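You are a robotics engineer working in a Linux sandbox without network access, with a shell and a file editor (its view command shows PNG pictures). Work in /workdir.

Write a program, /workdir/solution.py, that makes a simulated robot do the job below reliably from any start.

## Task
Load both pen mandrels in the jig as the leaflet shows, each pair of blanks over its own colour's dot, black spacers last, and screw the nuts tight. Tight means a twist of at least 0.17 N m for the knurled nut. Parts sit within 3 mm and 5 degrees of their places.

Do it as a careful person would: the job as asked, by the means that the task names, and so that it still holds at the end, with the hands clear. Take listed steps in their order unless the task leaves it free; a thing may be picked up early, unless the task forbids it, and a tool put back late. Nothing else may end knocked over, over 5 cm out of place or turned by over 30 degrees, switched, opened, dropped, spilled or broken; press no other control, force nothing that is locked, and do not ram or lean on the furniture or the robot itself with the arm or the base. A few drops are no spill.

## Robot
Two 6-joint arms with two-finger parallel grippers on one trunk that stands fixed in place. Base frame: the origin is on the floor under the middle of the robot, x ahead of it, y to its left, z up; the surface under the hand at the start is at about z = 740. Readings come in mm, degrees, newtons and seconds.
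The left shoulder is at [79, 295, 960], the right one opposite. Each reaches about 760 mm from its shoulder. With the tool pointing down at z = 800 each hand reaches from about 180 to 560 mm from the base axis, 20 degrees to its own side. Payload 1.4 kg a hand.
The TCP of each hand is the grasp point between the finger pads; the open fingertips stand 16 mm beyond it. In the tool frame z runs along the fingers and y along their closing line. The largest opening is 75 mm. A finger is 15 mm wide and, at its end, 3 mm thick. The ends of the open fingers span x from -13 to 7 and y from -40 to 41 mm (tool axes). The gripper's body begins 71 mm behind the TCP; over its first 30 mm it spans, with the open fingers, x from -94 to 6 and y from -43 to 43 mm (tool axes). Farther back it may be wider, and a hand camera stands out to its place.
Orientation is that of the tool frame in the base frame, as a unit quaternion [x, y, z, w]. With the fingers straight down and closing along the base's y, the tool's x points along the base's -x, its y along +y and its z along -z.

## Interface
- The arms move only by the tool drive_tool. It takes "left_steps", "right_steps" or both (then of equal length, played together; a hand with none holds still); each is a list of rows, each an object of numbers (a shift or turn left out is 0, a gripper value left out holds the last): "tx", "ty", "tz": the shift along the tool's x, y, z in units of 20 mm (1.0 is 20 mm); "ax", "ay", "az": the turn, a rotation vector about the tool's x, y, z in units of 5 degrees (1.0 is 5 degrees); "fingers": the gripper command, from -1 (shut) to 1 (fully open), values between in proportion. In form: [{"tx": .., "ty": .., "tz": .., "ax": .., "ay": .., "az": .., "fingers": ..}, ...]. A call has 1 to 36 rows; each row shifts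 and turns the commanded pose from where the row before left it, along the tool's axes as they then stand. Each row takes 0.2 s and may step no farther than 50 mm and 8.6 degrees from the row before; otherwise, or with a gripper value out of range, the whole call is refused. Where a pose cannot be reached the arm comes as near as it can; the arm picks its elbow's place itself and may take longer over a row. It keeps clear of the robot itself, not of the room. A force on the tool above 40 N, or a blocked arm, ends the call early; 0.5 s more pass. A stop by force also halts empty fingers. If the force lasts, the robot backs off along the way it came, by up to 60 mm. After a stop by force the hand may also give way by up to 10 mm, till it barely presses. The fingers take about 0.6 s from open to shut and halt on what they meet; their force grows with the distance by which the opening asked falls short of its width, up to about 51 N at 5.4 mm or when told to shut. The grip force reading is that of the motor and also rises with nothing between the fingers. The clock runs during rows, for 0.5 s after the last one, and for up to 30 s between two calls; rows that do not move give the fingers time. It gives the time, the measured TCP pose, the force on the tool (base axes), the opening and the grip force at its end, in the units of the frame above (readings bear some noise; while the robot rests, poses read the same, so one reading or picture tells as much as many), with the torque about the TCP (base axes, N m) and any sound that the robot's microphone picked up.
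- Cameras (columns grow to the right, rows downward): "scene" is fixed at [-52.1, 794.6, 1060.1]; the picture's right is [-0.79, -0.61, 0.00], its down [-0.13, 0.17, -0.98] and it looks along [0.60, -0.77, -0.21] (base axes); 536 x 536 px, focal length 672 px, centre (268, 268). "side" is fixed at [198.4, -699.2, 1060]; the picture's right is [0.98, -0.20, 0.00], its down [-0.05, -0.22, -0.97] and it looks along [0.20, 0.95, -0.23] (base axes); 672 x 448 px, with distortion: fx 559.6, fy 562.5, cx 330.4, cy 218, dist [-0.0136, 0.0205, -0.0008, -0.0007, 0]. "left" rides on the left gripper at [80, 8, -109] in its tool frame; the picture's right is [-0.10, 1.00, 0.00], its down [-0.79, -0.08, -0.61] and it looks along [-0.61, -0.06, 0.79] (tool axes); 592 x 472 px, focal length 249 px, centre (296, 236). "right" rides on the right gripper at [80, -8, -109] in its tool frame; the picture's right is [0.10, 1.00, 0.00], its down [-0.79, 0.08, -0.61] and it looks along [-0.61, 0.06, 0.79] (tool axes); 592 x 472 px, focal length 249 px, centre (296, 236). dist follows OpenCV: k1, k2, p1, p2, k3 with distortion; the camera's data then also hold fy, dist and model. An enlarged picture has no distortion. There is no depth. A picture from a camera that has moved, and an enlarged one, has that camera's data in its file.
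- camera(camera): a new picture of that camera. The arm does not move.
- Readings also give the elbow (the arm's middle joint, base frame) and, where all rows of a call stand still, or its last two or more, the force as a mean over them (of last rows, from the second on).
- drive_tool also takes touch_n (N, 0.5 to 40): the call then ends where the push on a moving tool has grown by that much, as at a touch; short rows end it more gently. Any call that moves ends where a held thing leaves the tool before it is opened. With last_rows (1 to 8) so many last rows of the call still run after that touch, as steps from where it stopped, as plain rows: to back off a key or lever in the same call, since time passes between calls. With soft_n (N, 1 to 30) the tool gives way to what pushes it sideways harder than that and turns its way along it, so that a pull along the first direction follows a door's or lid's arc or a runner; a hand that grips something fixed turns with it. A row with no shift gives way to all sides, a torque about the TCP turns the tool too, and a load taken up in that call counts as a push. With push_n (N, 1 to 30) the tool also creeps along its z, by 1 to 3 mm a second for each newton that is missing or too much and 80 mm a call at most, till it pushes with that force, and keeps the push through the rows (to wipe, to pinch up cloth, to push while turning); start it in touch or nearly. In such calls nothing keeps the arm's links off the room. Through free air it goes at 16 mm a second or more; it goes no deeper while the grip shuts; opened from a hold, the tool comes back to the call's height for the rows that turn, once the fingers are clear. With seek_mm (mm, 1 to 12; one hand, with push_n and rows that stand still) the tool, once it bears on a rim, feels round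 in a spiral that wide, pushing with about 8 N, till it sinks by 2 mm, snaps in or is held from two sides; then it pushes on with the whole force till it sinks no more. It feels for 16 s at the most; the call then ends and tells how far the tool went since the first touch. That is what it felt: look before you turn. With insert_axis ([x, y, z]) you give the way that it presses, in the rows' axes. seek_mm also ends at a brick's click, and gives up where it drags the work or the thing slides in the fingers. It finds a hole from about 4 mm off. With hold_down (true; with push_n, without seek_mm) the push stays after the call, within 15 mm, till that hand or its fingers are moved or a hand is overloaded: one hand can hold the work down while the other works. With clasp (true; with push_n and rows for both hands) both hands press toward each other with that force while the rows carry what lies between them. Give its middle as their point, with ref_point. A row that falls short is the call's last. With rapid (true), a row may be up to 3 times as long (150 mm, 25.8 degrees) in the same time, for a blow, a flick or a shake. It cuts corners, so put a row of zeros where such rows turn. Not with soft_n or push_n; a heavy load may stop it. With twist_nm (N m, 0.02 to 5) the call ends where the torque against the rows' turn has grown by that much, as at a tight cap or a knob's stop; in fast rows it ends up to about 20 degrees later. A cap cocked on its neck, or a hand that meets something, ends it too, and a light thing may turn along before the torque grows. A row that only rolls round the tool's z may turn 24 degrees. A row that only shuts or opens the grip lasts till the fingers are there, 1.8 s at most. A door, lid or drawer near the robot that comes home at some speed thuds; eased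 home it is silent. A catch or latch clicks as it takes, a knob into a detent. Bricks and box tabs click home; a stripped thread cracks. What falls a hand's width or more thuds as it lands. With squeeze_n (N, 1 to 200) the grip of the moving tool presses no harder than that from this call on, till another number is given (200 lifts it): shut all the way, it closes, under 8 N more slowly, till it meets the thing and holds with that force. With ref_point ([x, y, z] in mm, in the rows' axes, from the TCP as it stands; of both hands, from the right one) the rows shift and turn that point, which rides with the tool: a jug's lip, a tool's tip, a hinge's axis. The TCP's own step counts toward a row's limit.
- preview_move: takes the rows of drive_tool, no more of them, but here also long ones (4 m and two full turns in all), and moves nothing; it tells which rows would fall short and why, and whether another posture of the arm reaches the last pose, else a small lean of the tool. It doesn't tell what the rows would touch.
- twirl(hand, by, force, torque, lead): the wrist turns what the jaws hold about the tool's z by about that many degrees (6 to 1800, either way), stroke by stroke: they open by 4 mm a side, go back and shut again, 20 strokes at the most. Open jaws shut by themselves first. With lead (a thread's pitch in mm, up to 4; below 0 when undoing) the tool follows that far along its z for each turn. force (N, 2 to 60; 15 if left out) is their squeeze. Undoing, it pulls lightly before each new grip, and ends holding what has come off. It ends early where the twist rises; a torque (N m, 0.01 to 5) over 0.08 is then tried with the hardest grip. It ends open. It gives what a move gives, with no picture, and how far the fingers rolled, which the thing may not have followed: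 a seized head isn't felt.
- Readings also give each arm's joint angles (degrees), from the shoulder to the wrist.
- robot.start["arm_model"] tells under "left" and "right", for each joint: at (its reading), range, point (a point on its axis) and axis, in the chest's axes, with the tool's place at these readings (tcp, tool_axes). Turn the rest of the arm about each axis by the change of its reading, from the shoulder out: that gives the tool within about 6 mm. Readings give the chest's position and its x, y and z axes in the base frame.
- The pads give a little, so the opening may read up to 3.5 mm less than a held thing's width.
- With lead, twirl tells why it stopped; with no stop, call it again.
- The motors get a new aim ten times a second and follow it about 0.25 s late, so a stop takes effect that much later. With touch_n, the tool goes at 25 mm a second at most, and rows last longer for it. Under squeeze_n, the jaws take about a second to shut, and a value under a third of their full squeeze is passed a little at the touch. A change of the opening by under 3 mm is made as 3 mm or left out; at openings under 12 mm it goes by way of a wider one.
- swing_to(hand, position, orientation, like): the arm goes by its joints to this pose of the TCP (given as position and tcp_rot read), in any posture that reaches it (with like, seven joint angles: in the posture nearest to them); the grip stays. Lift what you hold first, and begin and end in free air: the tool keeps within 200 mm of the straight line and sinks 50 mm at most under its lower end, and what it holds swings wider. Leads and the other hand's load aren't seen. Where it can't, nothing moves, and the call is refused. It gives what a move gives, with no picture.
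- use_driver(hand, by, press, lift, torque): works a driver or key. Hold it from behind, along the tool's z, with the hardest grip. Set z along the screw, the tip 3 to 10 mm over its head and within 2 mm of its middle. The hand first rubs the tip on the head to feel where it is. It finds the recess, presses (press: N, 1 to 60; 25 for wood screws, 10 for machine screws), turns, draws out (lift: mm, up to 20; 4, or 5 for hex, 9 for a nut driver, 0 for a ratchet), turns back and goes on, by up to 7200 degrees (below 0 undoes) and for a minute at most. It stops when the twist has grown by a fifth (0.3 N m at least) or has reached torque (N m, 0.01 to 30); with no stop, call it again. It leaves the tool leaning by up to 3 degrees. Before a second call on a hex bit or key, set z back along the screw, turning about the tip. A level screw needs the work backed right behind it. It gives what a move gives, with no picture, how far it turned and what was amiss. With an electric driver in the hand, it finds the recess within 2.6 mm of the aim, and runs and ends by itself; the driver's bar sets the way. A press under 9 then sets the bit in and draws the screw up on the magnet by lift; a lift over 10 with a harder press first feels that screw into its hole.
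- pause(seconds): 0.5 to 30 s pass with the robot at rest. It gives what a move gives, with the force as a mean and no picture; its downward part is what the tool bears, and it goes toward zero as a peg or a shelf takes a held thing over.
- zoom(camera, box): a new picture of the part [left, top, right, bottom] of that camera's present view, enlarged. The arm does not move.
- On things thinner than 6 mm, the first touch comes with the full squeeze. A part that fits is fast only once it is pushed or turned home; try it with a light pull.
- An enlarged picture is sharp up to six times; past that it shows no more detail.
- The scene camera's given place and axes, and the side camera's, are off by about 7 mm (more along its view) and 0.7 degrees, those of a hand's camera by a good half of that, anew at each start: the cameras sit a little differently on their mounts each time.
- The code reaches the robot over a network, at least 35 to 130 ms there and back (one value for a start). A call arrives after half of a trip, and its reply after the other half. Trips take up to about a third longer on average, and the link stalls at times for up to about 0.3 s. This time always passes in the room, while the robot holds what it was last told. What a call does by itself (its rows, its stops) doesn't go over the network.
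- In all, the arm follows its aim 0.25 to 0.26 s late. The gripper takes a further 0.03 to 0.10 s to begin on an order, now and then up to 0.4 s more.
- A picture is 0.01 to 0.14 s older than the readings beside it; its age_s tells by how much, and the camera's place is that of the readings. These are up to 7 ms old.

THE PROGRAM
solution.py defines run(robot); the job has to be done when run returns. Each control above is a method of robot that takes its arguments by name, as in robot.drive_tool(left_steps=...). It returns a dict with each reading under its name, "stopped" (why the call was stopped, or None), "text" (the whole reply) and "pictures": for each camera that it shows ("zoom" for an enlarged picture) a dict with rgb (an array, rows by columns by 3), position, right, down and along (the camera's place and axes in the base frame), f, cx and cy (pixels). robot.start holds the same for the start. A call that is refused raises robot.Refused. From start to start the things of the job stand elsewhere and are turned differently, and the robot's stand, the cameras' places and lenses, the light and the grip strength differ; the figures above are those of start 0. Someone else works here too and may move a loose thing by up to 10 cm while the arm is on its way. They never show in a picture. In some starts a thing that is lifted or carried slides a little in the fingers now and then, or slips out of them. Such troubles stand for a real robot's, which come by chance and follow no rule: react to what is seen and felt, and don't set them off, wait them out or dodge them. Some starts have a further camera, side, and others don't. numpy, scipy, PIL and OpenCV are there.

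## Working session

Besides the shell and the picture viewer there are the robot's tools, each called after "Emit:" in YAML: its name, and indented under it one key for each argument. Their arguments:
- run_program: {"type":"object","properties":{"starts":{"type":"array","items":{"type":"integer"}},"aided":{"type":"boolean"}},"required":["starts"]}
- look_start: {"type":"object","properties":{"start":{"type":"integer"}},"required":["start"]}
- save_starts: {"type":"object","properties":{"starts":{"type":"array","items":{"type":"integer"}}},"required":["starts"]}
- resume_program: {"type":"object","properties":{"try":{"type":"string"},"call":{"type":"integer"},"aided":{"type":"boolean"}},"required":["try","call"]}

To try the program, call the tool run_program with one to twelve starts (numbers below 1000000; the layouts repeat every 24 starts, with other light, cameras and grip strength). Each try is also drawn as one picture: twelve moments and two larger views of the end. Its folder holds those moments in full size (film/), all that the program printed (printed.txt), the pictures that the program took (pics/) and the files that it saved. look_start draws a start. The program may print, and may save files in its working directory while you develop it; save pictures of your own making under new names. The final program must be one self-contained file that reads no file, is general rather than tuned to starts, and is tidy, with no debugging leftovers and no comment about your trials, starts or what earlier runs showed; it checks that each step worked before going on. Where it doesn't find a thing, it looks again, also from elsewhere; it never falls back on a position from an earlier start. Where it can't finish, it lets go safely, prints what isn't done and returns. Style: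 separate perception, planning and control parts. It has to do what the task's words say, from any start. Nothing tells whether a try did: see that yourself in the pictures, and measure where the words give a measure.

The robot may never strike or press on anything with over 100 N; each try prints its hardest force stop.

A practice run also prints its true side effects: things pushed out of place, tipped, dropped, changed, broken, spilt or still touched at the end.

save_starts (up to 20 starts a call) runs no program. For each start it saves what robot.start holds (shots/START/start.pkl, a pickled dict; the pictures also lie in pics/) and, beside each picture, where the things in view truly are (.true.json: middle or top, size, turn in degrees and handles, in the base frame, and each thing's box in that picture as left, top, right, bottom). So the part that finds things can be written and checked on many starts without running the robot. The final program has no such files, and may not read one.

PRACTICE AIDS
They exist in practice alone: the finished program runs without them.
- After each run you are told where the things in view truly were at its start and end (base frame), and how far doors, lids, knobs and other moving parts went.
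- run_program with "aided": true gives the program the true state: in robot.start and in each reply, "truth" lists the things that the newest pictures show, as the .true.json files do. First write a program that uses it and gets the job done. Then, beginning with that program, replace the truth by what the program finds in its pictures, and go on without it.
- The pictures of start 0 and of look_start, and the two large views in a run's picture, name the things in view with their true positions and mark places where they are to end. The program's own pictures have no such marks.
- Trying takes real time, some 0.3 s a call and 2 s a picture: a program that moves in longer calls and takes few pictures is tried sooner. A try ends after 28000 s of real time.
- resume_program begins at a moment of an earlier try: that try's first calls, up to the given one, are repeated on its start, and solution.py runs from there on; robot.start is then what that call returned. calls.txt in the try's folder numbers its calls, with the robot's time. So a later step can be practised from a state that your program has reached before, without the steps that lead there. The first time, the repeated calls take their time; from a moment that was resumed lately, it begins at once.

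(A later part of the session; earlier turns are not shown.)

```bash
cd /workdir; cat src/g_skills.py
```

```text
# ======================================================================================
# Skills
# ======================================================================================

LOOSE_SQUEEZE, USUAL_SQUEEZE, FULL_SQUEEZE = 1, 22, 200
SQUEEZE = {"mandrel": FULL_SQUEEZE, "nut": 30}
SNUG, TIGHT = 0.13, 0.28                                 # N m; the job asks for 0.17 at least
NUT_GAP = 46.0
CARRIED = TABLE + JIG_HEIGHT + 14                        # the height of a carried mandrel's lower end
HIGHEST_HOLD = 148.0                                     # on a mandrel; from higher, its hexagon is out of sight
HANGING_HOLD = 172.0                                     # from here up, its tip clears the palm of an upright hand
READY = 7.0                                              # over the tip, which a held part then leaves in sight


def tip_of(stack, bare=MANDREL - 40):
    """A mandrel with the piece to aim by: its tip, or the spacer right under it."""
    if stack.needs == "nut":
        low = stack.filled - HEIGHTS["spacer"]
        return replace(stack.bodies[0], feature=partial(raised_contour, kind="spacer", low=low), pivot=low + 8)
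    return replace(stack.bodies[0], feature=partial(tip_contour, bare=max(bare, stack.filled + 2)), pivot=MANDREL - 6)


class Worker:
    """What one arm can do with the parts."""

    def __init__(self, arm, world):
        self.arm, self.world = arm, world

    # ---- Looking

    def look(self, body, radius, turning=(0, 0, 0), farther=0.03, least=0.55, held=False):
        """A close look at a body that lies within radius mm of where it is thought to be."""
        arm = self.arm
        view = arm.close_view(contour(body, arm.frame.eye)[0], radius)
        screens = [other for other in self.world.of_kind("mandrel", *PARTS) if level_distance(other.at, body.at) > 14
                   and level_distance(other.at, view.eye) < level_distance(body.at, view.eye)]
        for screen in screens + [arm.held] if arm.load and not held else screens:
            for hull in hulls_of(screen):
                view.hide(hull)
        found = locate(body, view, radius, turning, farther, 1.5 * (held and body.height > 30))
        if body.kind == "mandrel" and body.lying:        # its rod looks the same all along
            found = found.moved(found.axes[:, 2] * ((body.middle - found.middle) @ found.axes[:, 2]))
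        if found.score < least:
            raise Unseen(f"the {body.kind} is not seen where it should be")
        return Fix(found, unit(found.middle - view.eye), 1.0 if body.kind in PARTS or body.feature else 2.0)

    def holds(self):
        load = self.arm.load
        return load is not None and self.arm.gap > min(width_of(load), load.height) - 4

    @property
    def held_at(self):
        """How far from its lower end the mandrel is held."""
        return self.arm.load.local(ROD_PINCH)[2]

    def find_held_mandrel(self, sunk):
        """Look for the mandrel where it was, then wherever it may have slid, swung and rolled to."""
        arm, hangs = self.arm, self.held_at > HANGING_HOLD
        held = collar_of(arm.held, SOCKET_DEPTH + 2) if sunk and not hangs else shank_of(arm.held)
        pinch = carried(arm.pose, arm.load.point([[0, 0, self.held_at]]) * [1, 0, 1])[0]
        view = arm.close_view(pinch - np.outer([100, 225] if hangs else [20, 105], held.axes[:, 2]), 40 if hangs else 22)
        search = partial(find_pinched, held, pinch, arm.pose[:3, 1], view)
        found = search(self.held_at + evenly(3, 1.5), evenly(1.5, 1.5), evenly(8, 8))
        if found.score < 0.72:
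            holds, swings = (np.arange(165, 237, 5), evenly(21, 1.2)) if hangs else (np.arange(85, 170, 2.5), evenly(24, 3))
            other = search(holds, swings, np.arange(-30, 30, 7.5))
            if other.score > found.score + 0.03 + sunk * np.linalg.norm(other.axes[:, 2] - held.axes[:, 2]):
                found = other
        if found.score > 0.5:
            return found
        if not hangs and shows_bare_rod(held, pinch, view):
            raise Slid("the mandrel has slid through the fingers")
        raise Unseen("the mandrel is not seen in the hand")

    def find_held_part(self, turning):
        """Look for the part where it was, then where it may have slid or swung to."""
        held, pads = self.arm.held, self.arm.pose[:3, 1]
        axis, clear = held.axes[:, 2], 0.48 if held.kind == "steel" else 0.58
        fixes = [self.look(held, 6, turning * axis, farther=0.0, least=0.0, held=True)]
        for swing in (0, 18):
            if fixes[-1].body.score > clear:
                break
            rough = self.look(held.moved(-5 * UP), 15, swing * pads, least=0.0, held=True).body
            fixes.append(self.look(rough, 4, swing / 4 * pads, farther=0.0, least=0.0, held=True))
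            fixes[-1].body.score -= 0.08 * bool(swing)
        fix = max(fixes, key=lambda each: each.body.score)
        if fix.body.score < 0.33:
            raise Unseen(f"the {held.kind} is not seen in the hand")
        found = fix.body
        if found.axes[:, 2] @ axis < 0.998:
            return found
        expected = held.moved(axis * ((found.at - held.at) @ axis))   # unless it has swung, the grip tells its distance too
        blend = combined([Fix(expected, fix.sight, 0.5), fix], 0.5)
        return found.moved(fix.sight * ((blend.middle - found.middle) @ fix.sight))

    def look_at_load(self, turning=0.0, sunk=False):
        """Correct where the held thing sits between the fingers."""
        arm = self.arm
        if not self.holds():
            raise Trouble(f"the {arm.load.kind} is not in the hand")
        found = self.find_held_mandrel(sunk) if arm.load.kind == "mandrel" else self.find_held_part(turning)
        print("   load", (found.at - arm.held.at).round(1), turn_of(found.axes @ arm.held.axes.T).round(1), "%.2f" % found.score)
        arm.load = found.posed(np.linalg.inv(arm.pose) @ found.pose)

    def watch_mandrel(self):
        """A mandrel that slides stays between the fingers, so only a look tells."""
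        before = self.held_at
        try:
            self.look_at_load()
        except Slid:
            raise
        except Unseen:
            return
        if self.held_at > min(before + 8, HIGHEST_HOLD):
            raise Slid("the mandrel has slid in the fingers")

    def carry(self, pose):
        """Take the held thing through free air, to this pose of the tool."""
        self.arm.travel(self.arm.reach(pose), self.watch_mandrel if self.arm.load.kind == "mandrel" else None)

    def holding(self, pose):
        """The tool's pose that puts the held thing at this one."""
        return pose @ np.linalg.inv(self.arm.load.pose)

    # ---- Taking

    def close_on(self, body, grip):
        """Shut the fingers, which pull the body into line with their pads."""
        arm = self.arm
        arm.shut(SQUEEZE.get(body.kind, USUAL_SQUEEZE))
        least, most = [body.height if grip.endwise else width_of(body, askew) for askew in (0, 45 * bool(grip.askew))]
        if not least - 4 < arm.gap < most + 2.5:
            raise Trouble(f"the fingers did not close on the {body.kind} as they should")
        arm.load = load = body.posed(np.linalg.inv(arm.pose) @ body.pose)
        if not grip.endwise:
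            pinch = load.point([0, 0, grip.height])
            axes = turned(np.degrees(np.cross(load.axes[:, 2], unit(load.axes[:, 2] * [1, 0, 1])))) @ load.axes
            askew = wrap(bearing(axes[1]), 90) * (body.kind in BLANKS and not grip.askew)
            arm.load = replace(load, at=pinch * [1, 0, 1] - grip.height * axes[:, 2], axes=axes @ yawed(askew))

    def lift(self, part, grip, height):
        """Raise a part just gripped; if it has slid in the fingers, set it back."""
        arm = self.arm
        arm.straight(shifted(arm.pose, height * UP))
        self.look_at_load(45 * bool(grip.askew))
        if arm.load.local(grip.pinch)[2] > part.height + 1.5:
            arm.straight(shifted(arm.pose, min(part.middle[2] - arm.held.middle[2], 0) * UP), step=7)
            arm.open(arm.gap + 2 * JAW_ROOM)
            self.world.bodies.append(part)
            arm.back_off()
            raise Retry(f"the {part.kind} slid in the fingers")

    def raise_mandrel(self):
        """Lift the held mandrel over rack and jig."""
        arm = self.arm
        for _ in range(3):
            arm.straight(shifted(arm.pose, max(CARRIED - arm.held.at[2], 0) * UP))
            self.look_at_load()
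            if self.held_at > HIGHEST_HOLD:
                break
            if arm.held.at[2] > CARRIED - 8:
                return
        raise Slid("the mandrel has slid too far in the fingers")

    def hang_mandrel(self, *way):
        """Ease the grip, go this way and stand the hand up, so that the mandrel swings to hang under it."""
        arm, yaw, held_at = self.arm, self.arm.held.yaw, max(self.held_at, HANGING_HOLD + 1)
        arm.shut(LOOSE_SQUEEZE)
        arm.straight(*way, hanging_pose(arm, (arm.pose, *way)[-1]))
        arm.shut(FULL_SQUEEZE)
        plumb = pose_of(carried(arm.pose, np.array([ROD_PINCH]))[0] - held_at * UP, yawed(yaw))
        arm.load = arm.load.posed(np.linalg.inv(arm.pose) @ plumb)

    def come_from_the_side(self, mandrel, grip, azimuth):
        """Put the open fingers round a standing mandrel; returns it as it was seen."""
        arm, tool = self.arm, grip.tool(azimuth)
        arm.open(30)
        arm.travel(arm.reach(shifted(mandrel.pose @ tool, -STAND_OFF * forward(mandrel.pose @ tool))))
        fixes = [self.look(collar_of(mandrel), 12, 30 * UP)]
        if abs(wrap(fixes[0].body.yaw - mandrel.yaw)) > 12:
            mandrel.at, mandrel.axes = fixes[0].body.at, fixes[0].body.axes
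            raise Retry("the mandrel is turned")
        arm.straight(fixes[0].body.pose @ tool)
        found = combined(fixes + [self.look(fixes[0].body, 5, 3 * UP)])
        arm.settle(found.pose @ tool, 1.0, 2.5)
        return found

    def come_from_above(self, part, grip, azimuth):
        """Put the open fingers round a thing on the table; returns it as it was seen."""
        arm, tool, hover = self.arm, grip.tool(azimuth), hover_height(part, grip) * UP
        turning = UP * (10 if part.lying else 4 * (part.kind in BLANKS))
        if part.kind == "mandrel":
            part = rod_of(part, grip.height)
        arm.open(grip.opening(part))
        arm.travel(arm.reach(shifted(part.pose @ tool, hover)))
        least = 0.3 if part.lying and part.kind == "steel" else 0.55   # its flank mirrors the table
        fixes = [self.look(part, 12, turning, least=least)]
        found = combined([Fix(part, UP, 0.0), *fixes], 3.0)
        arm.settle(shifted(found.pose @ tool, hover), 2.0, 6.0, 2.0)
        arm.straight(arm.above(found.pose @ tool, 5), step=7)
        for _ in range(3):
            with suppress(Trouble):                      # from this low, a neighbour may hide it
                fixes.append(self.look(found, 5, farther=0.0, least=min(least, 0.45)))
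                found = combined(fixes)
            ready = arm.above(found.pose @ tool, 5)
            if np.hypot(*arm.miss(ready)[:2]) < 1.5:
                break
            arm.settle(ready, 1.1, 2.5, 1.5)
        arm.nod(0.5 - arm.miss(found.pose @ tool)[2])
        print("   pick", arm.miss(found.pose @ tool)[:3])
        return found

    def take(self, body, grip, azimuth):
        arm, standing_mandrel = self.arm, body.kind == "mandrel" and not body.lying
        found = (self.come_from_the_side if standing_mandrel else self.come_from_above)(body, grip, azimuth)
        body.at, body.axes = found.at, found.axes
        if np.linalg.norm(arm.miss(found.pose @ grip.tool(azimuth))[:3]) > 6:
            raise Retry(f"the fingers do not get round the {body.kind}")
        self.close_on(found, grip)
        self.world.bodies.remove(body)
        if standing_mandrel:
            self.raise_mandrel()
        elif body.kind == "mandrel":
            self.hang_mandrel(*shifted(raised(arm.chain, arm.pose, body, grip.height), 6 * UP))
        elif body.lying:
            arm.straight(shifted(arm.pose, (hover_height(body, grip) + 10) * UP))
        else:
            self.lift(body, grip, hover_height(body, grip) + 10)

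    # ---- Fitting

    def upright_at(self, place, azimuth):
        """The pose of the held thing, upright at a place, with the fingers pointing along azimuth."""
        own = np.linalg.inv(self.arm.load.pose)
        return pose_of(place, yawed(azimuth - bearing(forward(own))))

    def bring(self, pose, step=6.0):
        """Move the held thing straight to a pose; returns how far above it the thing stays."""
        self.arm.straight(self.holding(pose), step=step)
        return self.arm.held.at[2] - pose[2, 3]

    def retreat(self):
        self.arm.straight(shifted(self.arm.pose, -STAND_OFF * forward(self.arm.pose)))

    def let_go(self):
        self.arm.open(width_of(self.arm.load) + 2 * JAW_ROOM + 2)
        self.retreat()

    def resting_at(self, place, grip, azimuth):
        """The tool's pose that rests the held part at a place; where the hand can't get so low, the part leans."""
        if place.lying:
            return place.pose @ grip.tool(azimuth)
        azimuth += place.yaw + grip.askew
        tool = self.holding(self.upright_at(np.zeros(3), azimuth))
        lean = max(np.degrees(np.arccos(-tool[2, 2])) - steepest(place), 0)
        return pose_of(place.at + PARTS[place.kind][0] * np.sin(np.radians(lean)) * UP, turned(lean * heading(azimuth + 90))) @ tool

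    def put_down(self, place, grip, azimuth):
        """Leave the held part on the table, as place shows it; returns it as it should now stand."""
        arm, hover = self.arm, (place.height - grip.height + 27) * UP
        self.carry(shifted(self.resting_at(place, grip, azimuth), hover))
        with suppress(Unseen):                           # the table stops it in any case
            self.look_at_load()
        goal = self.resting_at(place, grip, azimuth)
        arm.straight(arm.above(goal, 6), step=7)
        arm.nod((1.5 if place.lying else 3) - arm.miss(goal)[2])
        part = Body(place.kind, np.r_[arm.held.at[:2], place.at[2]], yawed(arm.held.yaw))
        arm.open(grip.opening(part))
        arm.straight(shifted(arm.pose, hover), step=7)
        return part

    def see_standing(self, part):
        found = self.look(part, 9, 6 * UP * (part.kind in BLANKS)).body
        self.world.bodies.append(replace(found, at=np.r_[found.at[:2], part.at[2]]))

    def enter(self, mouth):
        """Feel the held mandrel's taper into a hole."""
        arm = self.arm
        self.carry(self.holding(shifted(mouth, 14 * UP)))
        for offset in feeling_round(2.5):
            self.look_at_load()
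            arm.settle(self.holding(shifted(mouth, offset + 3 * UP)), 0.8, 3.0, point=arm.load.at)
            if self.bring(shifted(mouth, offset - 22 * UP)) < 6.5:
                return
            self.bring(shifted(mouth, offset + 4 * UP))
        raise Trouble("the mandrel does not enter its hole")

    def stand_on_table(self):
        """Stand the held mandrel on a free spot."""
        arm = self.arm
        arm.straight(shifted(arm.pose, max(CARRIED - arm.held.at[2], 0) * UP))
        pose = parking_pose(arm, self.world)
        if pose is None:
            raise Barred("there is no place to stand the mandrel on")
        arm.travel(arm.reach(self.holding(shifted(pose, (CARRIED - TABLE) * UP))))
        self.bring(shifted(pose, 12 * UP))
        with suppress(Unseen):
            self.look_at_load()
        arm.settle(self.holding(shifted(pose, 8 * UP)), 4.0, 4.0, point=arm.load.at, tries=5)
        for depth in range(0, 70, 6):
            left = self.bring(shifted(pose, -depth * UP)) + depth
            print("   lower", depth, "%.1f" % left, arm.held.at.round(1), arm.held.axes[:, 2])
            if left > 5:
                break
        return Body("mandrel", arm.held.at * [1, 1, 0] + TABLE * UP, yawed(arm.held.yaw))

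    def set_mandrel_aside(self):
        """Let go of a mandrel where it stands safely, so that it can be gripped anew."""
        arm, hole = self.arm, None
        try:
            self.look_at_load(sunk=True)
            if arm.held.at[2] < TABLE + RACK_HEIGHT - 15 and self.held_at < HANGING_HOLD:
                hole = hole_under(self.world, arm.held.at)
        except Slid:                                     # it may reach down to the table
            longest = np.clip(arm.pose[2, 3] - TABLE, self.held_at, MANDREL)
            arm.load = arm.load.moved((self.held_at - longest) * arm.load.axes[:, 2])
            hole = hole_under(self.world, arm.pose[:3, 3])
            if hole is None:
                arm.straight(shifted(arm.pose, (CARRIED - TABLE) * UP))
                self.hang_mandrel()
                self.look_at_load()
        except Unseen:
            pass
        self.world.bodies.append(self.stand_on_table() if hole is None else Body("mandrel", hole, yawed(arm.held.yaw)))
        arm.open(FULL_GAP / 2)
        self.retreat()

    def find_socket(self, stack, tool):
        """Place a socket by looking past the held mandrel on both sides."""
        socket, fixes = Body("socket", stack.socket, self.world.jig.axes), []
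        for pose in outlooks(self.arm, self.world, tool, socket.at):
            self.carry(pose)
            fixes.append(self.look(socket, 9))
        if not fixes:
            raise Barred("there is no place from which to see the socket")
        return combined(fixes)

    def insert_mandrel(self, stack, azimuth):
        arm, jig = self.arm, self.world.jig
        axes = self.upright_at(stack.socket, azimuth)[:3, :3]
        axes = yawed(wrap(jig.yaw - bearing(axes[:, 0]), 60)) @ axes
        socket = self.find_socket(stack, self.holding(pose_of(stack.socket + 18 * UP, axes)))
        self.enter(pose_of(socket.at, axes))
        mandrel = Body("mandrel", socket.at - (SHANK + SOCKET_DEPTH) * UP, jig.axes)
        for twist in (0, 5, -5, 10, -10, 18, -18, 0):
            if self.bring(pose_of(mandrel.at - 4 * UP, yawed(twist) @ axes)) < 7.5:
                break
            self.look_at_load(sunk=True)
        self.look_at_load(sunk=True)
        found = arm.held
        print("   stand", (found.point(COLLAR_TOP * UP) - mandrel.point(COLLAR_TOP * UP)).round(1))
        if np.linalg.norm((found.point(SHANK * UP) - mandrel.point(SHANK * UP)) / [14, 14, 2 * SOCKET_DEPTH]) > 1:
            raise Trouble("the mandrel is not in its socket")
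        self.world.bodies.append(mandrel)
        self.let_go()
        with suppress(Unseen):
            found = self.look(collar_of(mandrel, SOCKET_DEPTH + 2), 14, 30 * UP, least=0.45).body
        if found.at[2] - mandrel.at[2] > 5:
            mandrel.at, mandrel.axes = mandrel.at + SOCKET_DEPTH * UP, yawed(found.yaw)
            raise Retry("the mandrel stands too high in its socket")
        stack.bodies.append(mandrel)

    def aim_at_tip(self, stack, azimuth, offset, fixes):
        """Hold the part over the rod, from where a nod puts it on the tip."""
        arm = self.arm
        for attempt in range(8):
            tip = combined(fixes)
            ready = arm.above(self.holding(self.upright_at(tip.top + offset, azimuth)), READY)
            miss = arm.miss(ready, arm.load.at)
            if attempt == 0:
                arm.straight(ready)
                self.look_at_load()
            elif np.hypot(*miss[:2]) < 0.7 + 0.05 * attempt and abs(miss[2]) < 2.5:
                break
            else:
                arm.settle(ready, 0.55, 2.0, 2.0, point=arm.load.at, tries=8)
            fixes.append(self.look(tip, 5, least=0.25))
        stack.shift(tip.top - stack.bodies[0].top)

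    def engage(self, stack, azimuth):
        """Put the held part's bore over the rod's tip; a part that meets the tip slides ahead on it."""
        arm = self.arm
        self.carry(self.holding(self.upright_at(stack.bodies[0].top + 26 * UP, azimuth)))
        for ahead in (-0.4, -1.5, -0.4, -3.0, 1.5):
            fixes = [self.look(tip_of(stack), 8, least=0.25)]
            self.aim_at_tip(stack, azimuth, ahead * heading(azimuth), fixes)
            top = stack.bodies[0].top
            arm.nod(arm.held.at[2] - top[2] + 9)
            print("   engage", ahead, arm.held.at - top, np.array([(f.body.top - top) @ f.sight for f in fixes]).round(1))
            if top[2] - arm.held.at[2] > 4.5 and level_distance(top, arm.held.at) < 5:
                return
            arm.nod(-16)
        raise Trouble(f"the {arm.load.kind} does not go onto the rod")

    def see_seated(self, stack, part):
        """Enter a part in its stack once it is seen to sit there."""
        arm, pose, blank = self.arm, self.arm.pose, part.kind in BLANKS
        for aside in (0, 25, -25):
            with suppress(Trouble):
                if aside:
                    arm.travel(arm.reach(shifted(pose, aside * pose[:3, 1] - 15 * forward(pose))))
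                found = self.look(part, 7, 45 * UP * blank, least=0.65 if blank else 0.42).body
                print("   seated %.2f" % found.score, found.at - part.at, "yaw %.0f" % wrap(found.yaw - self.world.jig.yaw, 90))
                if abs(found.at[2] - part.at[2]) < 5:
                    stack.bodies.append(part)
                    return self.world.bodies.append(part)
        raise Unseen(f"the {part.kind} is not seen on the rod")

    def look_on_rod(self, stack, kind, grip, azimuth):
        """A part that was lost at the rod may have slid down it."""
        part = Body(kind, np.zeros(3), yawed(azimuth))
        part.at = stack.bodies[0].point(NUT_START * UP) if kind == "nut" else stack.seat(part)
        tool = pose_of(part.at, np.eye(3)) @ grip.tool(azimuth)
        rise = max(stack.entry(part)[2] - part.at[2] - 80, 0)
        self.arm.travel(self.arm.reach(shifted(tool, rise * UP - STAND_OFF * forward(tool))))
        with suppress(Unseen):
            self.see_seated(stack, part)

    def thread_part(self, stack, azimuth):
        """Lead the held part down the rod as far as the hand can go, and let it slide home."""
        arm = self.arm
        self.engage(stack, azimuth)
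        top, seat = stack.bodies[0].top, stack.seat(arm.load)
        start, part = self.holding(self.upright_at(top, azimuth)), arm.load.posed(self.upright_at(seat, azimuth))
        depth = free_depth(arm, start, top[2] - seat[2] - 2, self.world)
        arm.straight(shifted(start, -min(depth, part.height + THREAD + 4) * UP))
        apart = 0.0
        with suppress(Unseen):
            apart = level_distance(self.look(tip_of(stack, MANDREL), 12, least=0.4).body.top, arm.held.top)
        print("   apart %.1f" % apart)
        if apart > 6.5:
            arm.straight(shifted(start, 2 * READY * UP))
            raise Trouble(f"the {part.kind} went past the rod")
        with suppress(Stopped):
            arm.straight(shifted(start, -depth * UP))
        print("   lowered", "%.0f of %.0f" % (depth, top[2] - seat[2]), arm.miss(shifted(start, -depth * UP))[:3].round(1))
        self.let_go()
        self.see_seated(stack, part)

    # ---- The nut

    def start_nut(self, stack, azimuth):
        """Slide the nut down to where the thread takes it, and give it its first turn."""
        arm = self.arm
        self.engage(stack, azimuth)
        seat = stack.bodies[0].point([0, 0, NUT_START])
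        nut, start = arm.load.posed(self.upright_at(seat, azimuth)), self.holding(self.upright_at(seat - UP, azimuth))
        with suppress(Stopped):
            arm.nod(arm.held.at[2] - seat[2] + 3)
            arm.swing(start, seat, 0, max(free_turn(arm, start, seat, self.world.solids(stack.bodies)), -90), twist_nm=SNUG)
        arm.open(NUT_GAP)
        arm.swing(start, seat, -arm.miss(start)[5], 0, 8)
        self.retreat()
        self.see_seated(stack, nut)

    def wrench(self, start, centre):
        """Turn a snug nut in small steps; returns the greatest twist that two readings agreed on."""
        arm = self.arm
        arm.swing(start, centre, 0, -6, 3)
        idle = max(0.02, arm.twist)
        arm.shut(FULL_SQUEEZE)
        twists, gaps = [0.0], []
        for angle in np.arange(-6, -50, -2.0):
            arm.swing(start, centre, angle, angle - 2)
            twists.append(arm.twist - idle)
            gaps.append(arm.gap)
            if twists[-1] > TIGHT:
                arm.send([{}])
                twists[-1] = min(twists[-1], arm.twist - idle + 0.03)
            if twists[-1] > TIGHT or arm.gap < 2 * PARTS["nut"][0] - 4:
                break
        print("   wrench idle %.2f" % idle, np.array(twists), np.array(gaps))
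        return max(twists)

    def line_up(self, stack, tool, look):
        """Put the open fingers round the nut; returns the tool's pose."""
        arm, nut = self.arm, stack.bodies[-1]
        if look:
            arm.resync()
            with suppress(Unseen):
                stack.shift((self.look(nut, 4, farther=0.0, least=0.35).body.at - nut.at) * [0.5, 0.5, 1])
        arm.settle(nut.pose @ tool, 1.8, 3.0, 2.0, tries=5)
        return nut.pose @ tool

    def screw_down(self, stack, grip, azimuth):
        """Turn the nut stroke by stroke till it is snug, then wrench it tight."""
        arm, nut, tool = self.arm, stack.bodies[-1], grip.tool(azimuth)
        nut.axes = np.eye(3)
        arm.open(NUT_GAP)
        arm.travel(arm.reach(shifted(nut.pose @ tool, -STAND_OFF * forward(tool))))
        stack.shift(self.look(nut, 8, least=0.35).body.at - nut.at)
        arm.straight(nut.pose @ tool)
        sweep = free_turn(arm, nut.pose @ tool, nut.at, self.world.solids(stack.bodies))
        twist = 0.0
        for stroke in range(12 + int(8 * 360 / max(-sweep, 30))):
            start = self.line_up(stack, tool, twist > SNUG or stroke % 3 == 0)
            try:
                if twist >= SNUG:
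                    twist = self.wrench(start, nut.at)
                else:
                    arm.shut(USUAL_SQUEEZE)
                    arm.swing(start, nut.at, 0, sweep, twist_nm=SNUG)
            except Stopped:
                twist = SNUG
            angle = -arm.miss(start)[5]
            print("   stroke", stroke, "%.0f" % angle, arm.gap, "%.2f" % twist, "over spacer %.1f" % (nut.at[2] - stack.bodies[-2].top[2]))
            nut.at = nut.at + angle / 360 * PITCH * UP
            arm.open(NUT_GAP)
            arm.swing(start, nut.at, angle, 0, 8)
            if twist > TIGHT:
                stack.tight = True
                return self.retreat()
        raise Trouble("the nut does not get tight")
```

```bash
cd /workdir; cat src/h_job.py src/e_control.py
```

```text
# ======================================================================================
# The job
# ======================================================================================

class Job:
    MOST_SETBACKS = 20

    def __init__(self, robot):
        self.world = World()
        self.arms = [Arm(robot, side, self.world) for side in ("left", "right")]
        self.survey = Survey(self.arms, self.world)
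        self.worker, self.transfer = None, None          # these stay set while a step is unfinished
        self.lost, self.doubted = None, []

    def call_up(self, arm):
        self.survey.take_turn(arm)
        self.worker = Worker(arm, self.world)
        return self.worker

    def take(self, transfer):
        worker, body = self.call_up(transfer.arm), transfer.body
        try:
            worker.take(body, transfer.grip, transfer.taking)
        except Trouble as trouble:
            self.world.mishaps.append((transfer.arm.chain, body.pose @ transfer.grip.tool(transfer.taking)))
            self.doubt(body, isinstance(trouble, (Retry, Barred)))
            raise

    def doubt(self, body, mildly):
        """A thing that was not taken as planned is searched for anew, sooner or later."""
        in_hole = hole_under(self.world, body.at) is not None
        if not (in_hole and mildly):
            self.doubted.append(body)
        if body in self.world.bodies and self.doubted.count(body) > (2 if in_hole else 1 if mildly else 0):
            self.world.bodies.remove(body)

    def put_down(self, place, azimuth):
        """A part that has lain may roll or tip back, so it is left to be searched for."""
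        part, self.lost = self.worker.put_down(place, self.transfer.grip, azimuth), place.at
        if not self.transfer.body.lying:
            self.worker.see_standing(part)

    def deliver(self, transfer):
        worker, goal, grip, kind = self.worker, transfer.goal, transfer.grip, transfer.body.kind
        if goal is None:
            return worker.set_mandrel_aside()
        if isinstance(goal, Body):
            return self.put_down(goal, transfer.leaving)
        fit_in = {"mandrel": worker.insert_mandrel, "nut": worker.start_nut}.get(kind, worker.thread_part)
        for attempts_left in (3, 2, 1, 0):
            try:
                return fit_in(goal, self.world.jig.yaw + transfer.leaving)
            except Trouble as trouble:
                if not worker.holds():
                    raise
                if not attempts_left:
                    entry = pose_of(goal.entry(transfer.body), self.world.jig.axes)
                    self.world.mishaps.append((transfer.arm.chain, entry @ grip.tool(transfer.leaving)))
                    raise
                print(f"Trying again: {trouble}.")
            if kind == "mandrel":
                worker.raise_mandrel()
            else:
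                worker.arm.back_off()

    def recover(self):
        """Get the hand empty and into the open after a setback."""
        worker, arm, transfer = self.worker, self.worker.arm, self.transfer
        kind, goal, self.lost = transfer.body.kind, transfer.goal, arm.pose[:3, 3]
        if worker.holds() and kind == "mandrel":
            return worker.set_mandrel_aside()
        if worker.holds():
            arm.back_off()
            return self.put_down(transfer.body, transfer.taking)
        arm.open(min(arm.gap + 2 * JAW_ROOM, FULL_GAP))
        arm.back_off()
        if (isinstance(goal, Stack) and goal.bodies and goal.needs == kind and kind in self.world.missing()
                and level_distance(self.lost, goal.socket) < 80):
            worker.look_on_rod(goal, kind, transfer.grip, self.world.jig.yaw + transfer.leaving)

    def step(self):
        """Do the next thing that is left to do."""
        loose_nuts = [stack for stack in self.world.stacks if stack.needs is None and not stack.tight]
        if self.worker:
            self.recover()
        elif self.world.missing():
            self.survey.review(self.world.jig.at if self.lost is None else self.lost)
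        elif loose_nuts:
            arm, grip, azimuth = best_wrench(self.arms, self.world, loose_nuts[0])
            self.call_up(arm).screw_down(loose_nuts[0], grip, azimuth)
        else:
            transfer = next_transfer(self.arms, self.world)
            if transfer is None:
                raise Hopeless("no hand can get at the next part")
            self.transfer = transfer
            self.take(transfer)
            self.deliver(transfer)
        self.worker = None

    def work(self):
        self.survey.run()
        setbacks = 0
        while self.worker or not all(stack.tight for stack in self.world.stacks):
            try:
                self.step()
            except Trouble as trouble:
                print(f"Setback: {trouble}.")
                setbacks += 1
                if setbacks > self.MOST_SETBACKS:
                    raise Hopeless("there were too many setbacks") from trouble

    def finish(self):
        """Leave the hands empty and clear, and tell what is left undone."""
        for _ in range(2):
            with suppress(Trouble):
                if self.worker:
                    self.recover()
                self.worker = None
        for arm in self.arms:
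            with suppress(Trouble):
                arm.park()
        for stack in self.world.stacks:
            if stack.needs:
                print(f"The {stack.colour} side still lacks: {', '.join(ORDER[len(stack.bodies):])}.")
            elif not stack.tight:
                print(f"The nut on the {stack.colour} side is not tight.")


def run(robot):
    job = Job(robot)
    try:
        job.work()
        print("Both mandrels are loaded and their nuts are tight.")
    except (Hopeless, Trouble) as reason:
        print(f"The job is not done: {reason}.")
    job.finish()

# ======================================================================================
# Control
# ======================================================================================

# Degrees by which each joint trails its aim: without load, for each N m of load, and to one side.
FRICTION = np.array([0.37, 0.65, 1.0, 0.75, 0.85, 0.85])
LOAD_FRICTION = np.array([0, 0.095, 0, 0.25, 0, 0])
BIAS = np.array([0.0, -0.35, -0.1, 0.0, 0.0, 0.0])
COMPLIANCE = np.array([0, 0.6, 0.7, 5, 5, 5])             # degrees for each N m that a held thing adds
STICTION = np.array([0.45, 0.6, 0.45, 0.4, 0.4, 0.35])
TAP_GAIN = np.array([0.45, 0.38, 0.48, 0.4, 0.42, 0.38])   # how far a joint follows a tap of one row
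GEAR_PLAY, READING_NOISE = 0.15, 0.1
STRETCHED = 44.0                                         # with the elbow straighter, a tap throws the hand about
STAGE = 40.0


class Arm:
    """One arm with its hand and camera."""

    def __init__(self, robot, side, world):
        self.robot, self.side, self.world = robot, side, world
        self.chain = Chain(robot.start, side)
        self.play, self.joints, self.load = np.zeros(6), self.chain.zero, None
        self.stiction = np.array([STICTION] * 2)         # downward and upward, as last felt
        self.drift = np.zeros(6)                         # by how much moves have lately missed
        self.read(robot.start)
        self.aim = self.joints
        self.command = self.chain.read_pose(self.joints)

    # ---- Readings

    def read(self, reply):
        self.reply = reply
        pose = pose_of(self.reading("position"), Rotation.from_quat(self.reading("tcp_rot")).as_matrix())
        self.moved_to(self.chain.joints_at(pose, self.reading("joint angles")[JOINTS], [0.05] * 3 + [0.1] * 3))

    def reading(self, name):
        return np.array(self.reply[f"{self.side}_{name}"], float)

    def moved_to(self, joints):
        change = joints - self.joints
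        self.play = np.clip(self.play + change * (np.abs(change) > READING_NOISE) / GEAR_PLAY, -1, 1)
        self.joints = joints

    gap = property(lambda self: float(self.reading("finger_gap")))
    twist = property(lambda self: float(self.reading("torque")[2]))
    pose = property(lambda self: self.chain.pose(self.joints, self.play))
    held = property(lambda self: self.load.posed(self.pose @ self.load.pose))

    def view(self, box):
        """An enlarged picture, with the camera where it truly is."""
        view = View(self.robot.zoom(camera=self.side, box=[int(edge) for edge in box])["pictures"]["zoom"])
        tool = view.pose @ np.linalg.inv(self.chain.read_mount)
        self.moved_to(self.chain.joints_at(tool, self.joints, [0.05] * 3 + [0.01] * 3))
        view.pose = self.pose @ self.chain.mount()
        return view

    def wide_view(self):
        """The half of the picture that the hand leaves free, at twice the size."""
        width, height = self.frame.size // 2
        left, right = self.view((0, 0, width, height)), self.view((width, 0, 2 * width, height))
        gain = np.median((left.rgb[:, -1] + 1.0) / (right.rgb[:, 0] + 1.0), 0)
        halves = [left.rgb / np.maximum(gain, 1), right.rgb * np.minimum(gain, 1)]
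        left.rgb, left.pose = np.hstack(halves).round().astype(np.uint8), right.pose
        return left

    def close_view(self, points, border=8.0):
        """An enlarged picture of these points, with a border in mm."""
        frame = self.frame
        pixels = frame.project(points)
        reach = np.ptp(pixels, axis=0) / 2 + border * frame.focal / frame.depth(points).min()
        half = frame.size / 2 * np.clip((2 * reach / frame.size).max(), 1 / 6, 1)
        middle = np.clip((pixels.min(0) + pixels.max(0)) / 2, half, frame.size - half)
        return self.view(np.r_[middle - half, middle + half].round())

    @property
    def frame(self):
        """The camera as it now stands, without a new picture."""
        view = copy(self.chain.lens)
        view.pose = self.pose @ self.chain.mount()
        return view

    # ---- Moves

    def rows_to(self, aim, rapid):
        """The rows that take the commanded pose to these joint aims."""
        goal, rows = self.chain.read_pose(aim), []
        shift, turn = np.split(difference(goal, self.command), 2)
        count = int(max(np.linalg.norm(shift) / 49, np.linalg.norm(turn) / 8.5) / (1 + 2 * rapid)) + 1
        for _ in range(count):
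            values = np.r_[shift @ self.command[:3, :3] / 20, turn @ self.command[:3, :3] / 5] / count
            rows.append(dict(zip(("tx", "ty", "tz", "ax", "ay", "az"), values.tolist())))
            self.command = pose_of(self.command[:3, 3] + shift / count, turned(turn / count) @ self.command[:3, :3])
        self.command, self.aim = goal, aim
        self.moved_to(np.clip(self.joints, aim - 3.5 * FRICTION, aim + 3.5 * FRICTION))
        return rows

    def drive(self, aims, **options):
        """Go through joint aims, a row each."""
        self.send([row for aim in aims for row in self.rows_to(aim, "rapid" in options)], **options)

    def send(self, rows, **options):
        for first in range(0, len(rows), 36):
            self.read(self.robot.drive_tool(**{f"{self.side}_steps": rows[first:first + 36]}, **options))
            stopped = self.reply["stopped"] or any("out of reach" in key for key in self.reply) and "out of reach"
            if stopped:
                self.aim, self.command = self.joints, self.chain.read_pose(self.joints)
                self.resync()
                raise Stopped(f"the {self.side} arm was stopped: {stopped}")

    def resync(self):
        """Tell the arm its commanded pose outright; rows only tell it steps, whose errors add up."""
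        with suppress(self.robot.Refused):
            self.read(self.robot.swing_to(hand=self.side, position=self.command[:3, 3].tolist(),
                                          orientation=Rotation.from_matrix(self.command[:3, :3]).as_quat().tolist(),
                                          like=self.reading("joint angles").tolist()))

    def friction(self, joints):
        return FRICTION + LOAD_FRICTION * np.abs(self.chain.loads(joints))

    def bias(self, joints):
        """The middle of the friction's band: the aim that leaves each joint free of it."""
        if self.load is None:
            return BIAS + self.drift
        lifts = np.degrees(self.chain.jacobian(self.chain.links(joints), self.load.middle)[..., 2, :]) / 1000
        return BIAS + self.drift + COMPLIANCE * WEIGHTS[self.load.kind] * lifts

    def glide(self, way, rest=2, **options):
        """Go through joint poses, a row each, with aims that lead them by the friction."""
        way = np.vstack([way] + [way[-1]] * rest)
        leads = [np.clip((self.aim - self.bias(self.joints) - self.joints) / self.friction(self.joints), -1, 1)]
        for step in np.diff(way, axis=0, prepend=[self.joints]):
            leads.append(np.clip(leads[-1] + step / 0.15, -1, 1))
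        self.drive(way + self.bias(way) + leads[1:] * self.friction(way), **options)

    def tap(self, wanted):
        """Move the joints by small angles: a short, strong aim breaks their friction."""
        before, way = self.joints, np.sign(wanted)
        index = (way > 0).astype(int), np.arange(6)
        middle = before + self.bias(before)
        kick = way * (self.friction(before) + self.stiction[index]) + wanted / TAP_GAIN
        self.drive([middle, middle + kick, middle + wanted, middle + wanted], rapid=True)
        self.play[0] = 0.0                               # the jolt leaves the first joint anywhere in its play
        short = (np.abs(wanted) - (self.joints - before) * way) * np.abs(way)
        stuck = (short > 0.85 * np.abs(wanted)) & (way != 0)
        self.stiction[index] = np.clip(self.stiction[index] + 0.1 * stuck + np.clip(short, -0.25, 0.1) / 2, -0.3, 1.1)

    def miss(self, goal, point=(0, 0, 0)):
        """The shift of a point of the tool, and the turn, that would take the tool to the goal."""
        offset = pose_of(point, np.eye(3))
        return difference(goal @ offset, self.pose @ offset)

    def settle(self, goal, level, upright, turn=1.0, point=(0, 0, 0), tries=16):
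        """Bring the tool within these tolerances of the goal, or as near as it will go."""
        allowed, stretched = np.array([level, level, upright, turn, turn, turn]), self.joints[2] < STRETCHED
        long_moves = 0
        for _ in range(tries):
            miss = self.miss(goal, point) / allowed
            if np.linalg.norm(miss) < 1 or long_moves > 3 - 2 * stretched:
                return
            slope = self.chain.jacobian(self.chain.links(self.joints), point) / allowed[:, None]
            effects = np.linalg.norm(slope, axis=0)
            for held_still in (1e6, 0.0):                # the first joint has most play, so it is spared if it can be
                wanted = np.linalg.solve(slope.T @ slope + np.diag(0.03 * effects ** 2 + 0.3 + held_still * np.eye(6)[0]),
                                         slope.T @ miss)
                if np.linalg.norm(miss - slope @ wanted) < 0.8:
                    break
            if stretched or np.abs(wanted[:3]).max() > 1.0 or np.abs(wanted).max() > 2.0:
                self.follow([self.reach(goal)], 12)
                long_moves += 1
            else:
                worth = np.abs(wanted) * effects
                self.tap(np.clip(wanted, -0.6, 0.6) * (worth > min(0.3, worth.max() / 2)))

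    def follow(self, way, step=45.0, rest=2):
        self.glide(paced([self.joints, *way], step), rest)

    def straight(self, *goals, step=9.0, **options):
        """Move the tool along straight lines through these poses."""
        pose, poses = self.pose, []
        for goal in goals:
            change = difference(goal, pose)
            count = int(np.linalg.norm(change * TURN_WEIGHT) / step) + 2
            shares = np.linspace(0, 1, count + 1)[1:, None]
            poses += list(pose_of(pose[:3, 3] + shares * change[:3], turned(shares * change[3:]) @ pose[:3, :3]))
            pose = goal
        way, reached = self.chain.solve(np.array(poses), self.joints)
        if not reached.all():
            raise Barred(f"the {self.side} arm can't go straight to its goal")
        self.glide(way, **options)

    def nodded(self, joints, depth):
        """These joints, with the hand lowered by the shoulder alone."""
        return joints + [0, -depth / self.chain.jacobian(self.chain.links(joints))[2, 1], 0, 0, 0, 0]

    def nod(self, depth):
        """Lower the hand in a way that lets no other joint stray."""
        self.glide(np.linspace(self.joints, self.nodded(self.joints, depth), 6)[1:])

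    def above(self, pose, depth):
        """The pose from which a nod of that depth leads to this one."""
        return self.chain.pose(self.nodded(self.reach(pose), -depth))

    def swing(self, pose, centre, first, last, step=6.0, **options):
        """Turn the tool from a pose about the upright through centre, from one angle to another."""
        count = int(abs(last - first) / step) + 2
        angles = np.interp(np.arange(1.0, count + 1), [0, 1, count - 1, count], [0, 0.5, count - 1.5, count - 1]) / (count - 1)
        way, reached = self.chain.solve(swung(pose, centre, first + angles * (last - first)))
        if not reached.all():
            raise Barred(f"the {self.side} arm can't swing round the nut")
        self.glide(way, **options)

    def back_off(self):
        """Out from between the things, by the way that leaves most room."""
        steps, options = np.linspace(0.2, 1, 5)[:, None], []
        for back, up in ((0, 50), (STAND_OFF, 0), (STAND_OFF, 20), (30, 45), (0, 20)):
            goals = shifted(self.pose, steps * (up * UP - back * forward(self.pose)))
            joints, reached = self.chain.solve(goals, self.joints)
            if reached.all():
                options.append((clearance(self.chain, joints, self.world.solids(), self.gap, self.load).sum(), goals[-1]))
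        if options:
            self.straight(max(options, key=lambda option: option[0])[1])

    def travel(self, goal, watch=None):
        """Go through free air to these joint readings; watch is called after each short stage."""
        self.resync()
        way = route(self.chain, self.joints, goal, self.world.solids(), self.gap, self.load)
        if way is None:
            raise Barred(f"the {self.side} arm has no free way")
        if watch:
            rows = paced(way, 25)
            gone = np.linalg.norm(np.diff(self.chain.pose(rows)[:, :3, 3], axis=0), axis=1).cumsum()
            for stage in np.split(rows, np.flatnonzero(np.diff(gone // STAGE, prepend=0)) + 1):
                self.glide(stage)
                watch()
        else:
            self.follow(way[1:])
            self.drift += 0.2 * np.clip(goal - self.joints, -1, 1) * (np.abs(goal - way[-2]) > 1.5)

    def reach(self, pose):
        """Joint readings for a pose near the present one, or else in the usual posture."""
        for near in (self.joints, None)[::1 if level_distance(pose[:3, 3], self.pose[:3, 3]) < 100 else -1]:
            joints, reached = self.chain.solve(pose, near)
            if reached:
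                return joints
        raise Barred(f"the {self.side} arm can't reach its goal")

    def rise(self):
        """From the start, straight up to over the tallest thing."""
        place = self.pose[:3, 3] * [1, 1, 0] + (TABLE + 312) * UP
        axes = tool_axes(bearing(place - self.chain.points[0]), 22)
        self.follow([self.chain.solve(pose_of(place, axes), self.joints)[0]])

    def park(self):
        """Out of the other arm's way."""
        outward = np.sign(self.chain.points[0, 1]) * 60
        place = self.chain.points[0] * [1, 1, 0] + 290 * heading(outward) + (TABLE + 315) * UP
        goal = self.chain.solve(pose_of(place, tool_axes(outward, 20)))[0]
        if span(goal, self.joints) > 60:
            self.travel(goal)

    # ---- Fingers

    def work_fingers(self, fingers, **options):
        with suppress(Stopped):                          # a stop halts the fingers, but eases the arm
            return self.send([{"fingers": fingers}, {}], **options)
        self.send([{"fingers": fingers}, {}], **options)

    def open(self, gap=FULL_GAP):
        self.load = None
        self.work_fingers(2 * min(gap / FULL_GAP, 1.0) - 1)

    def shut(self, force):
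        self.work_fingers(-1.0, squeeze_n=force)
```

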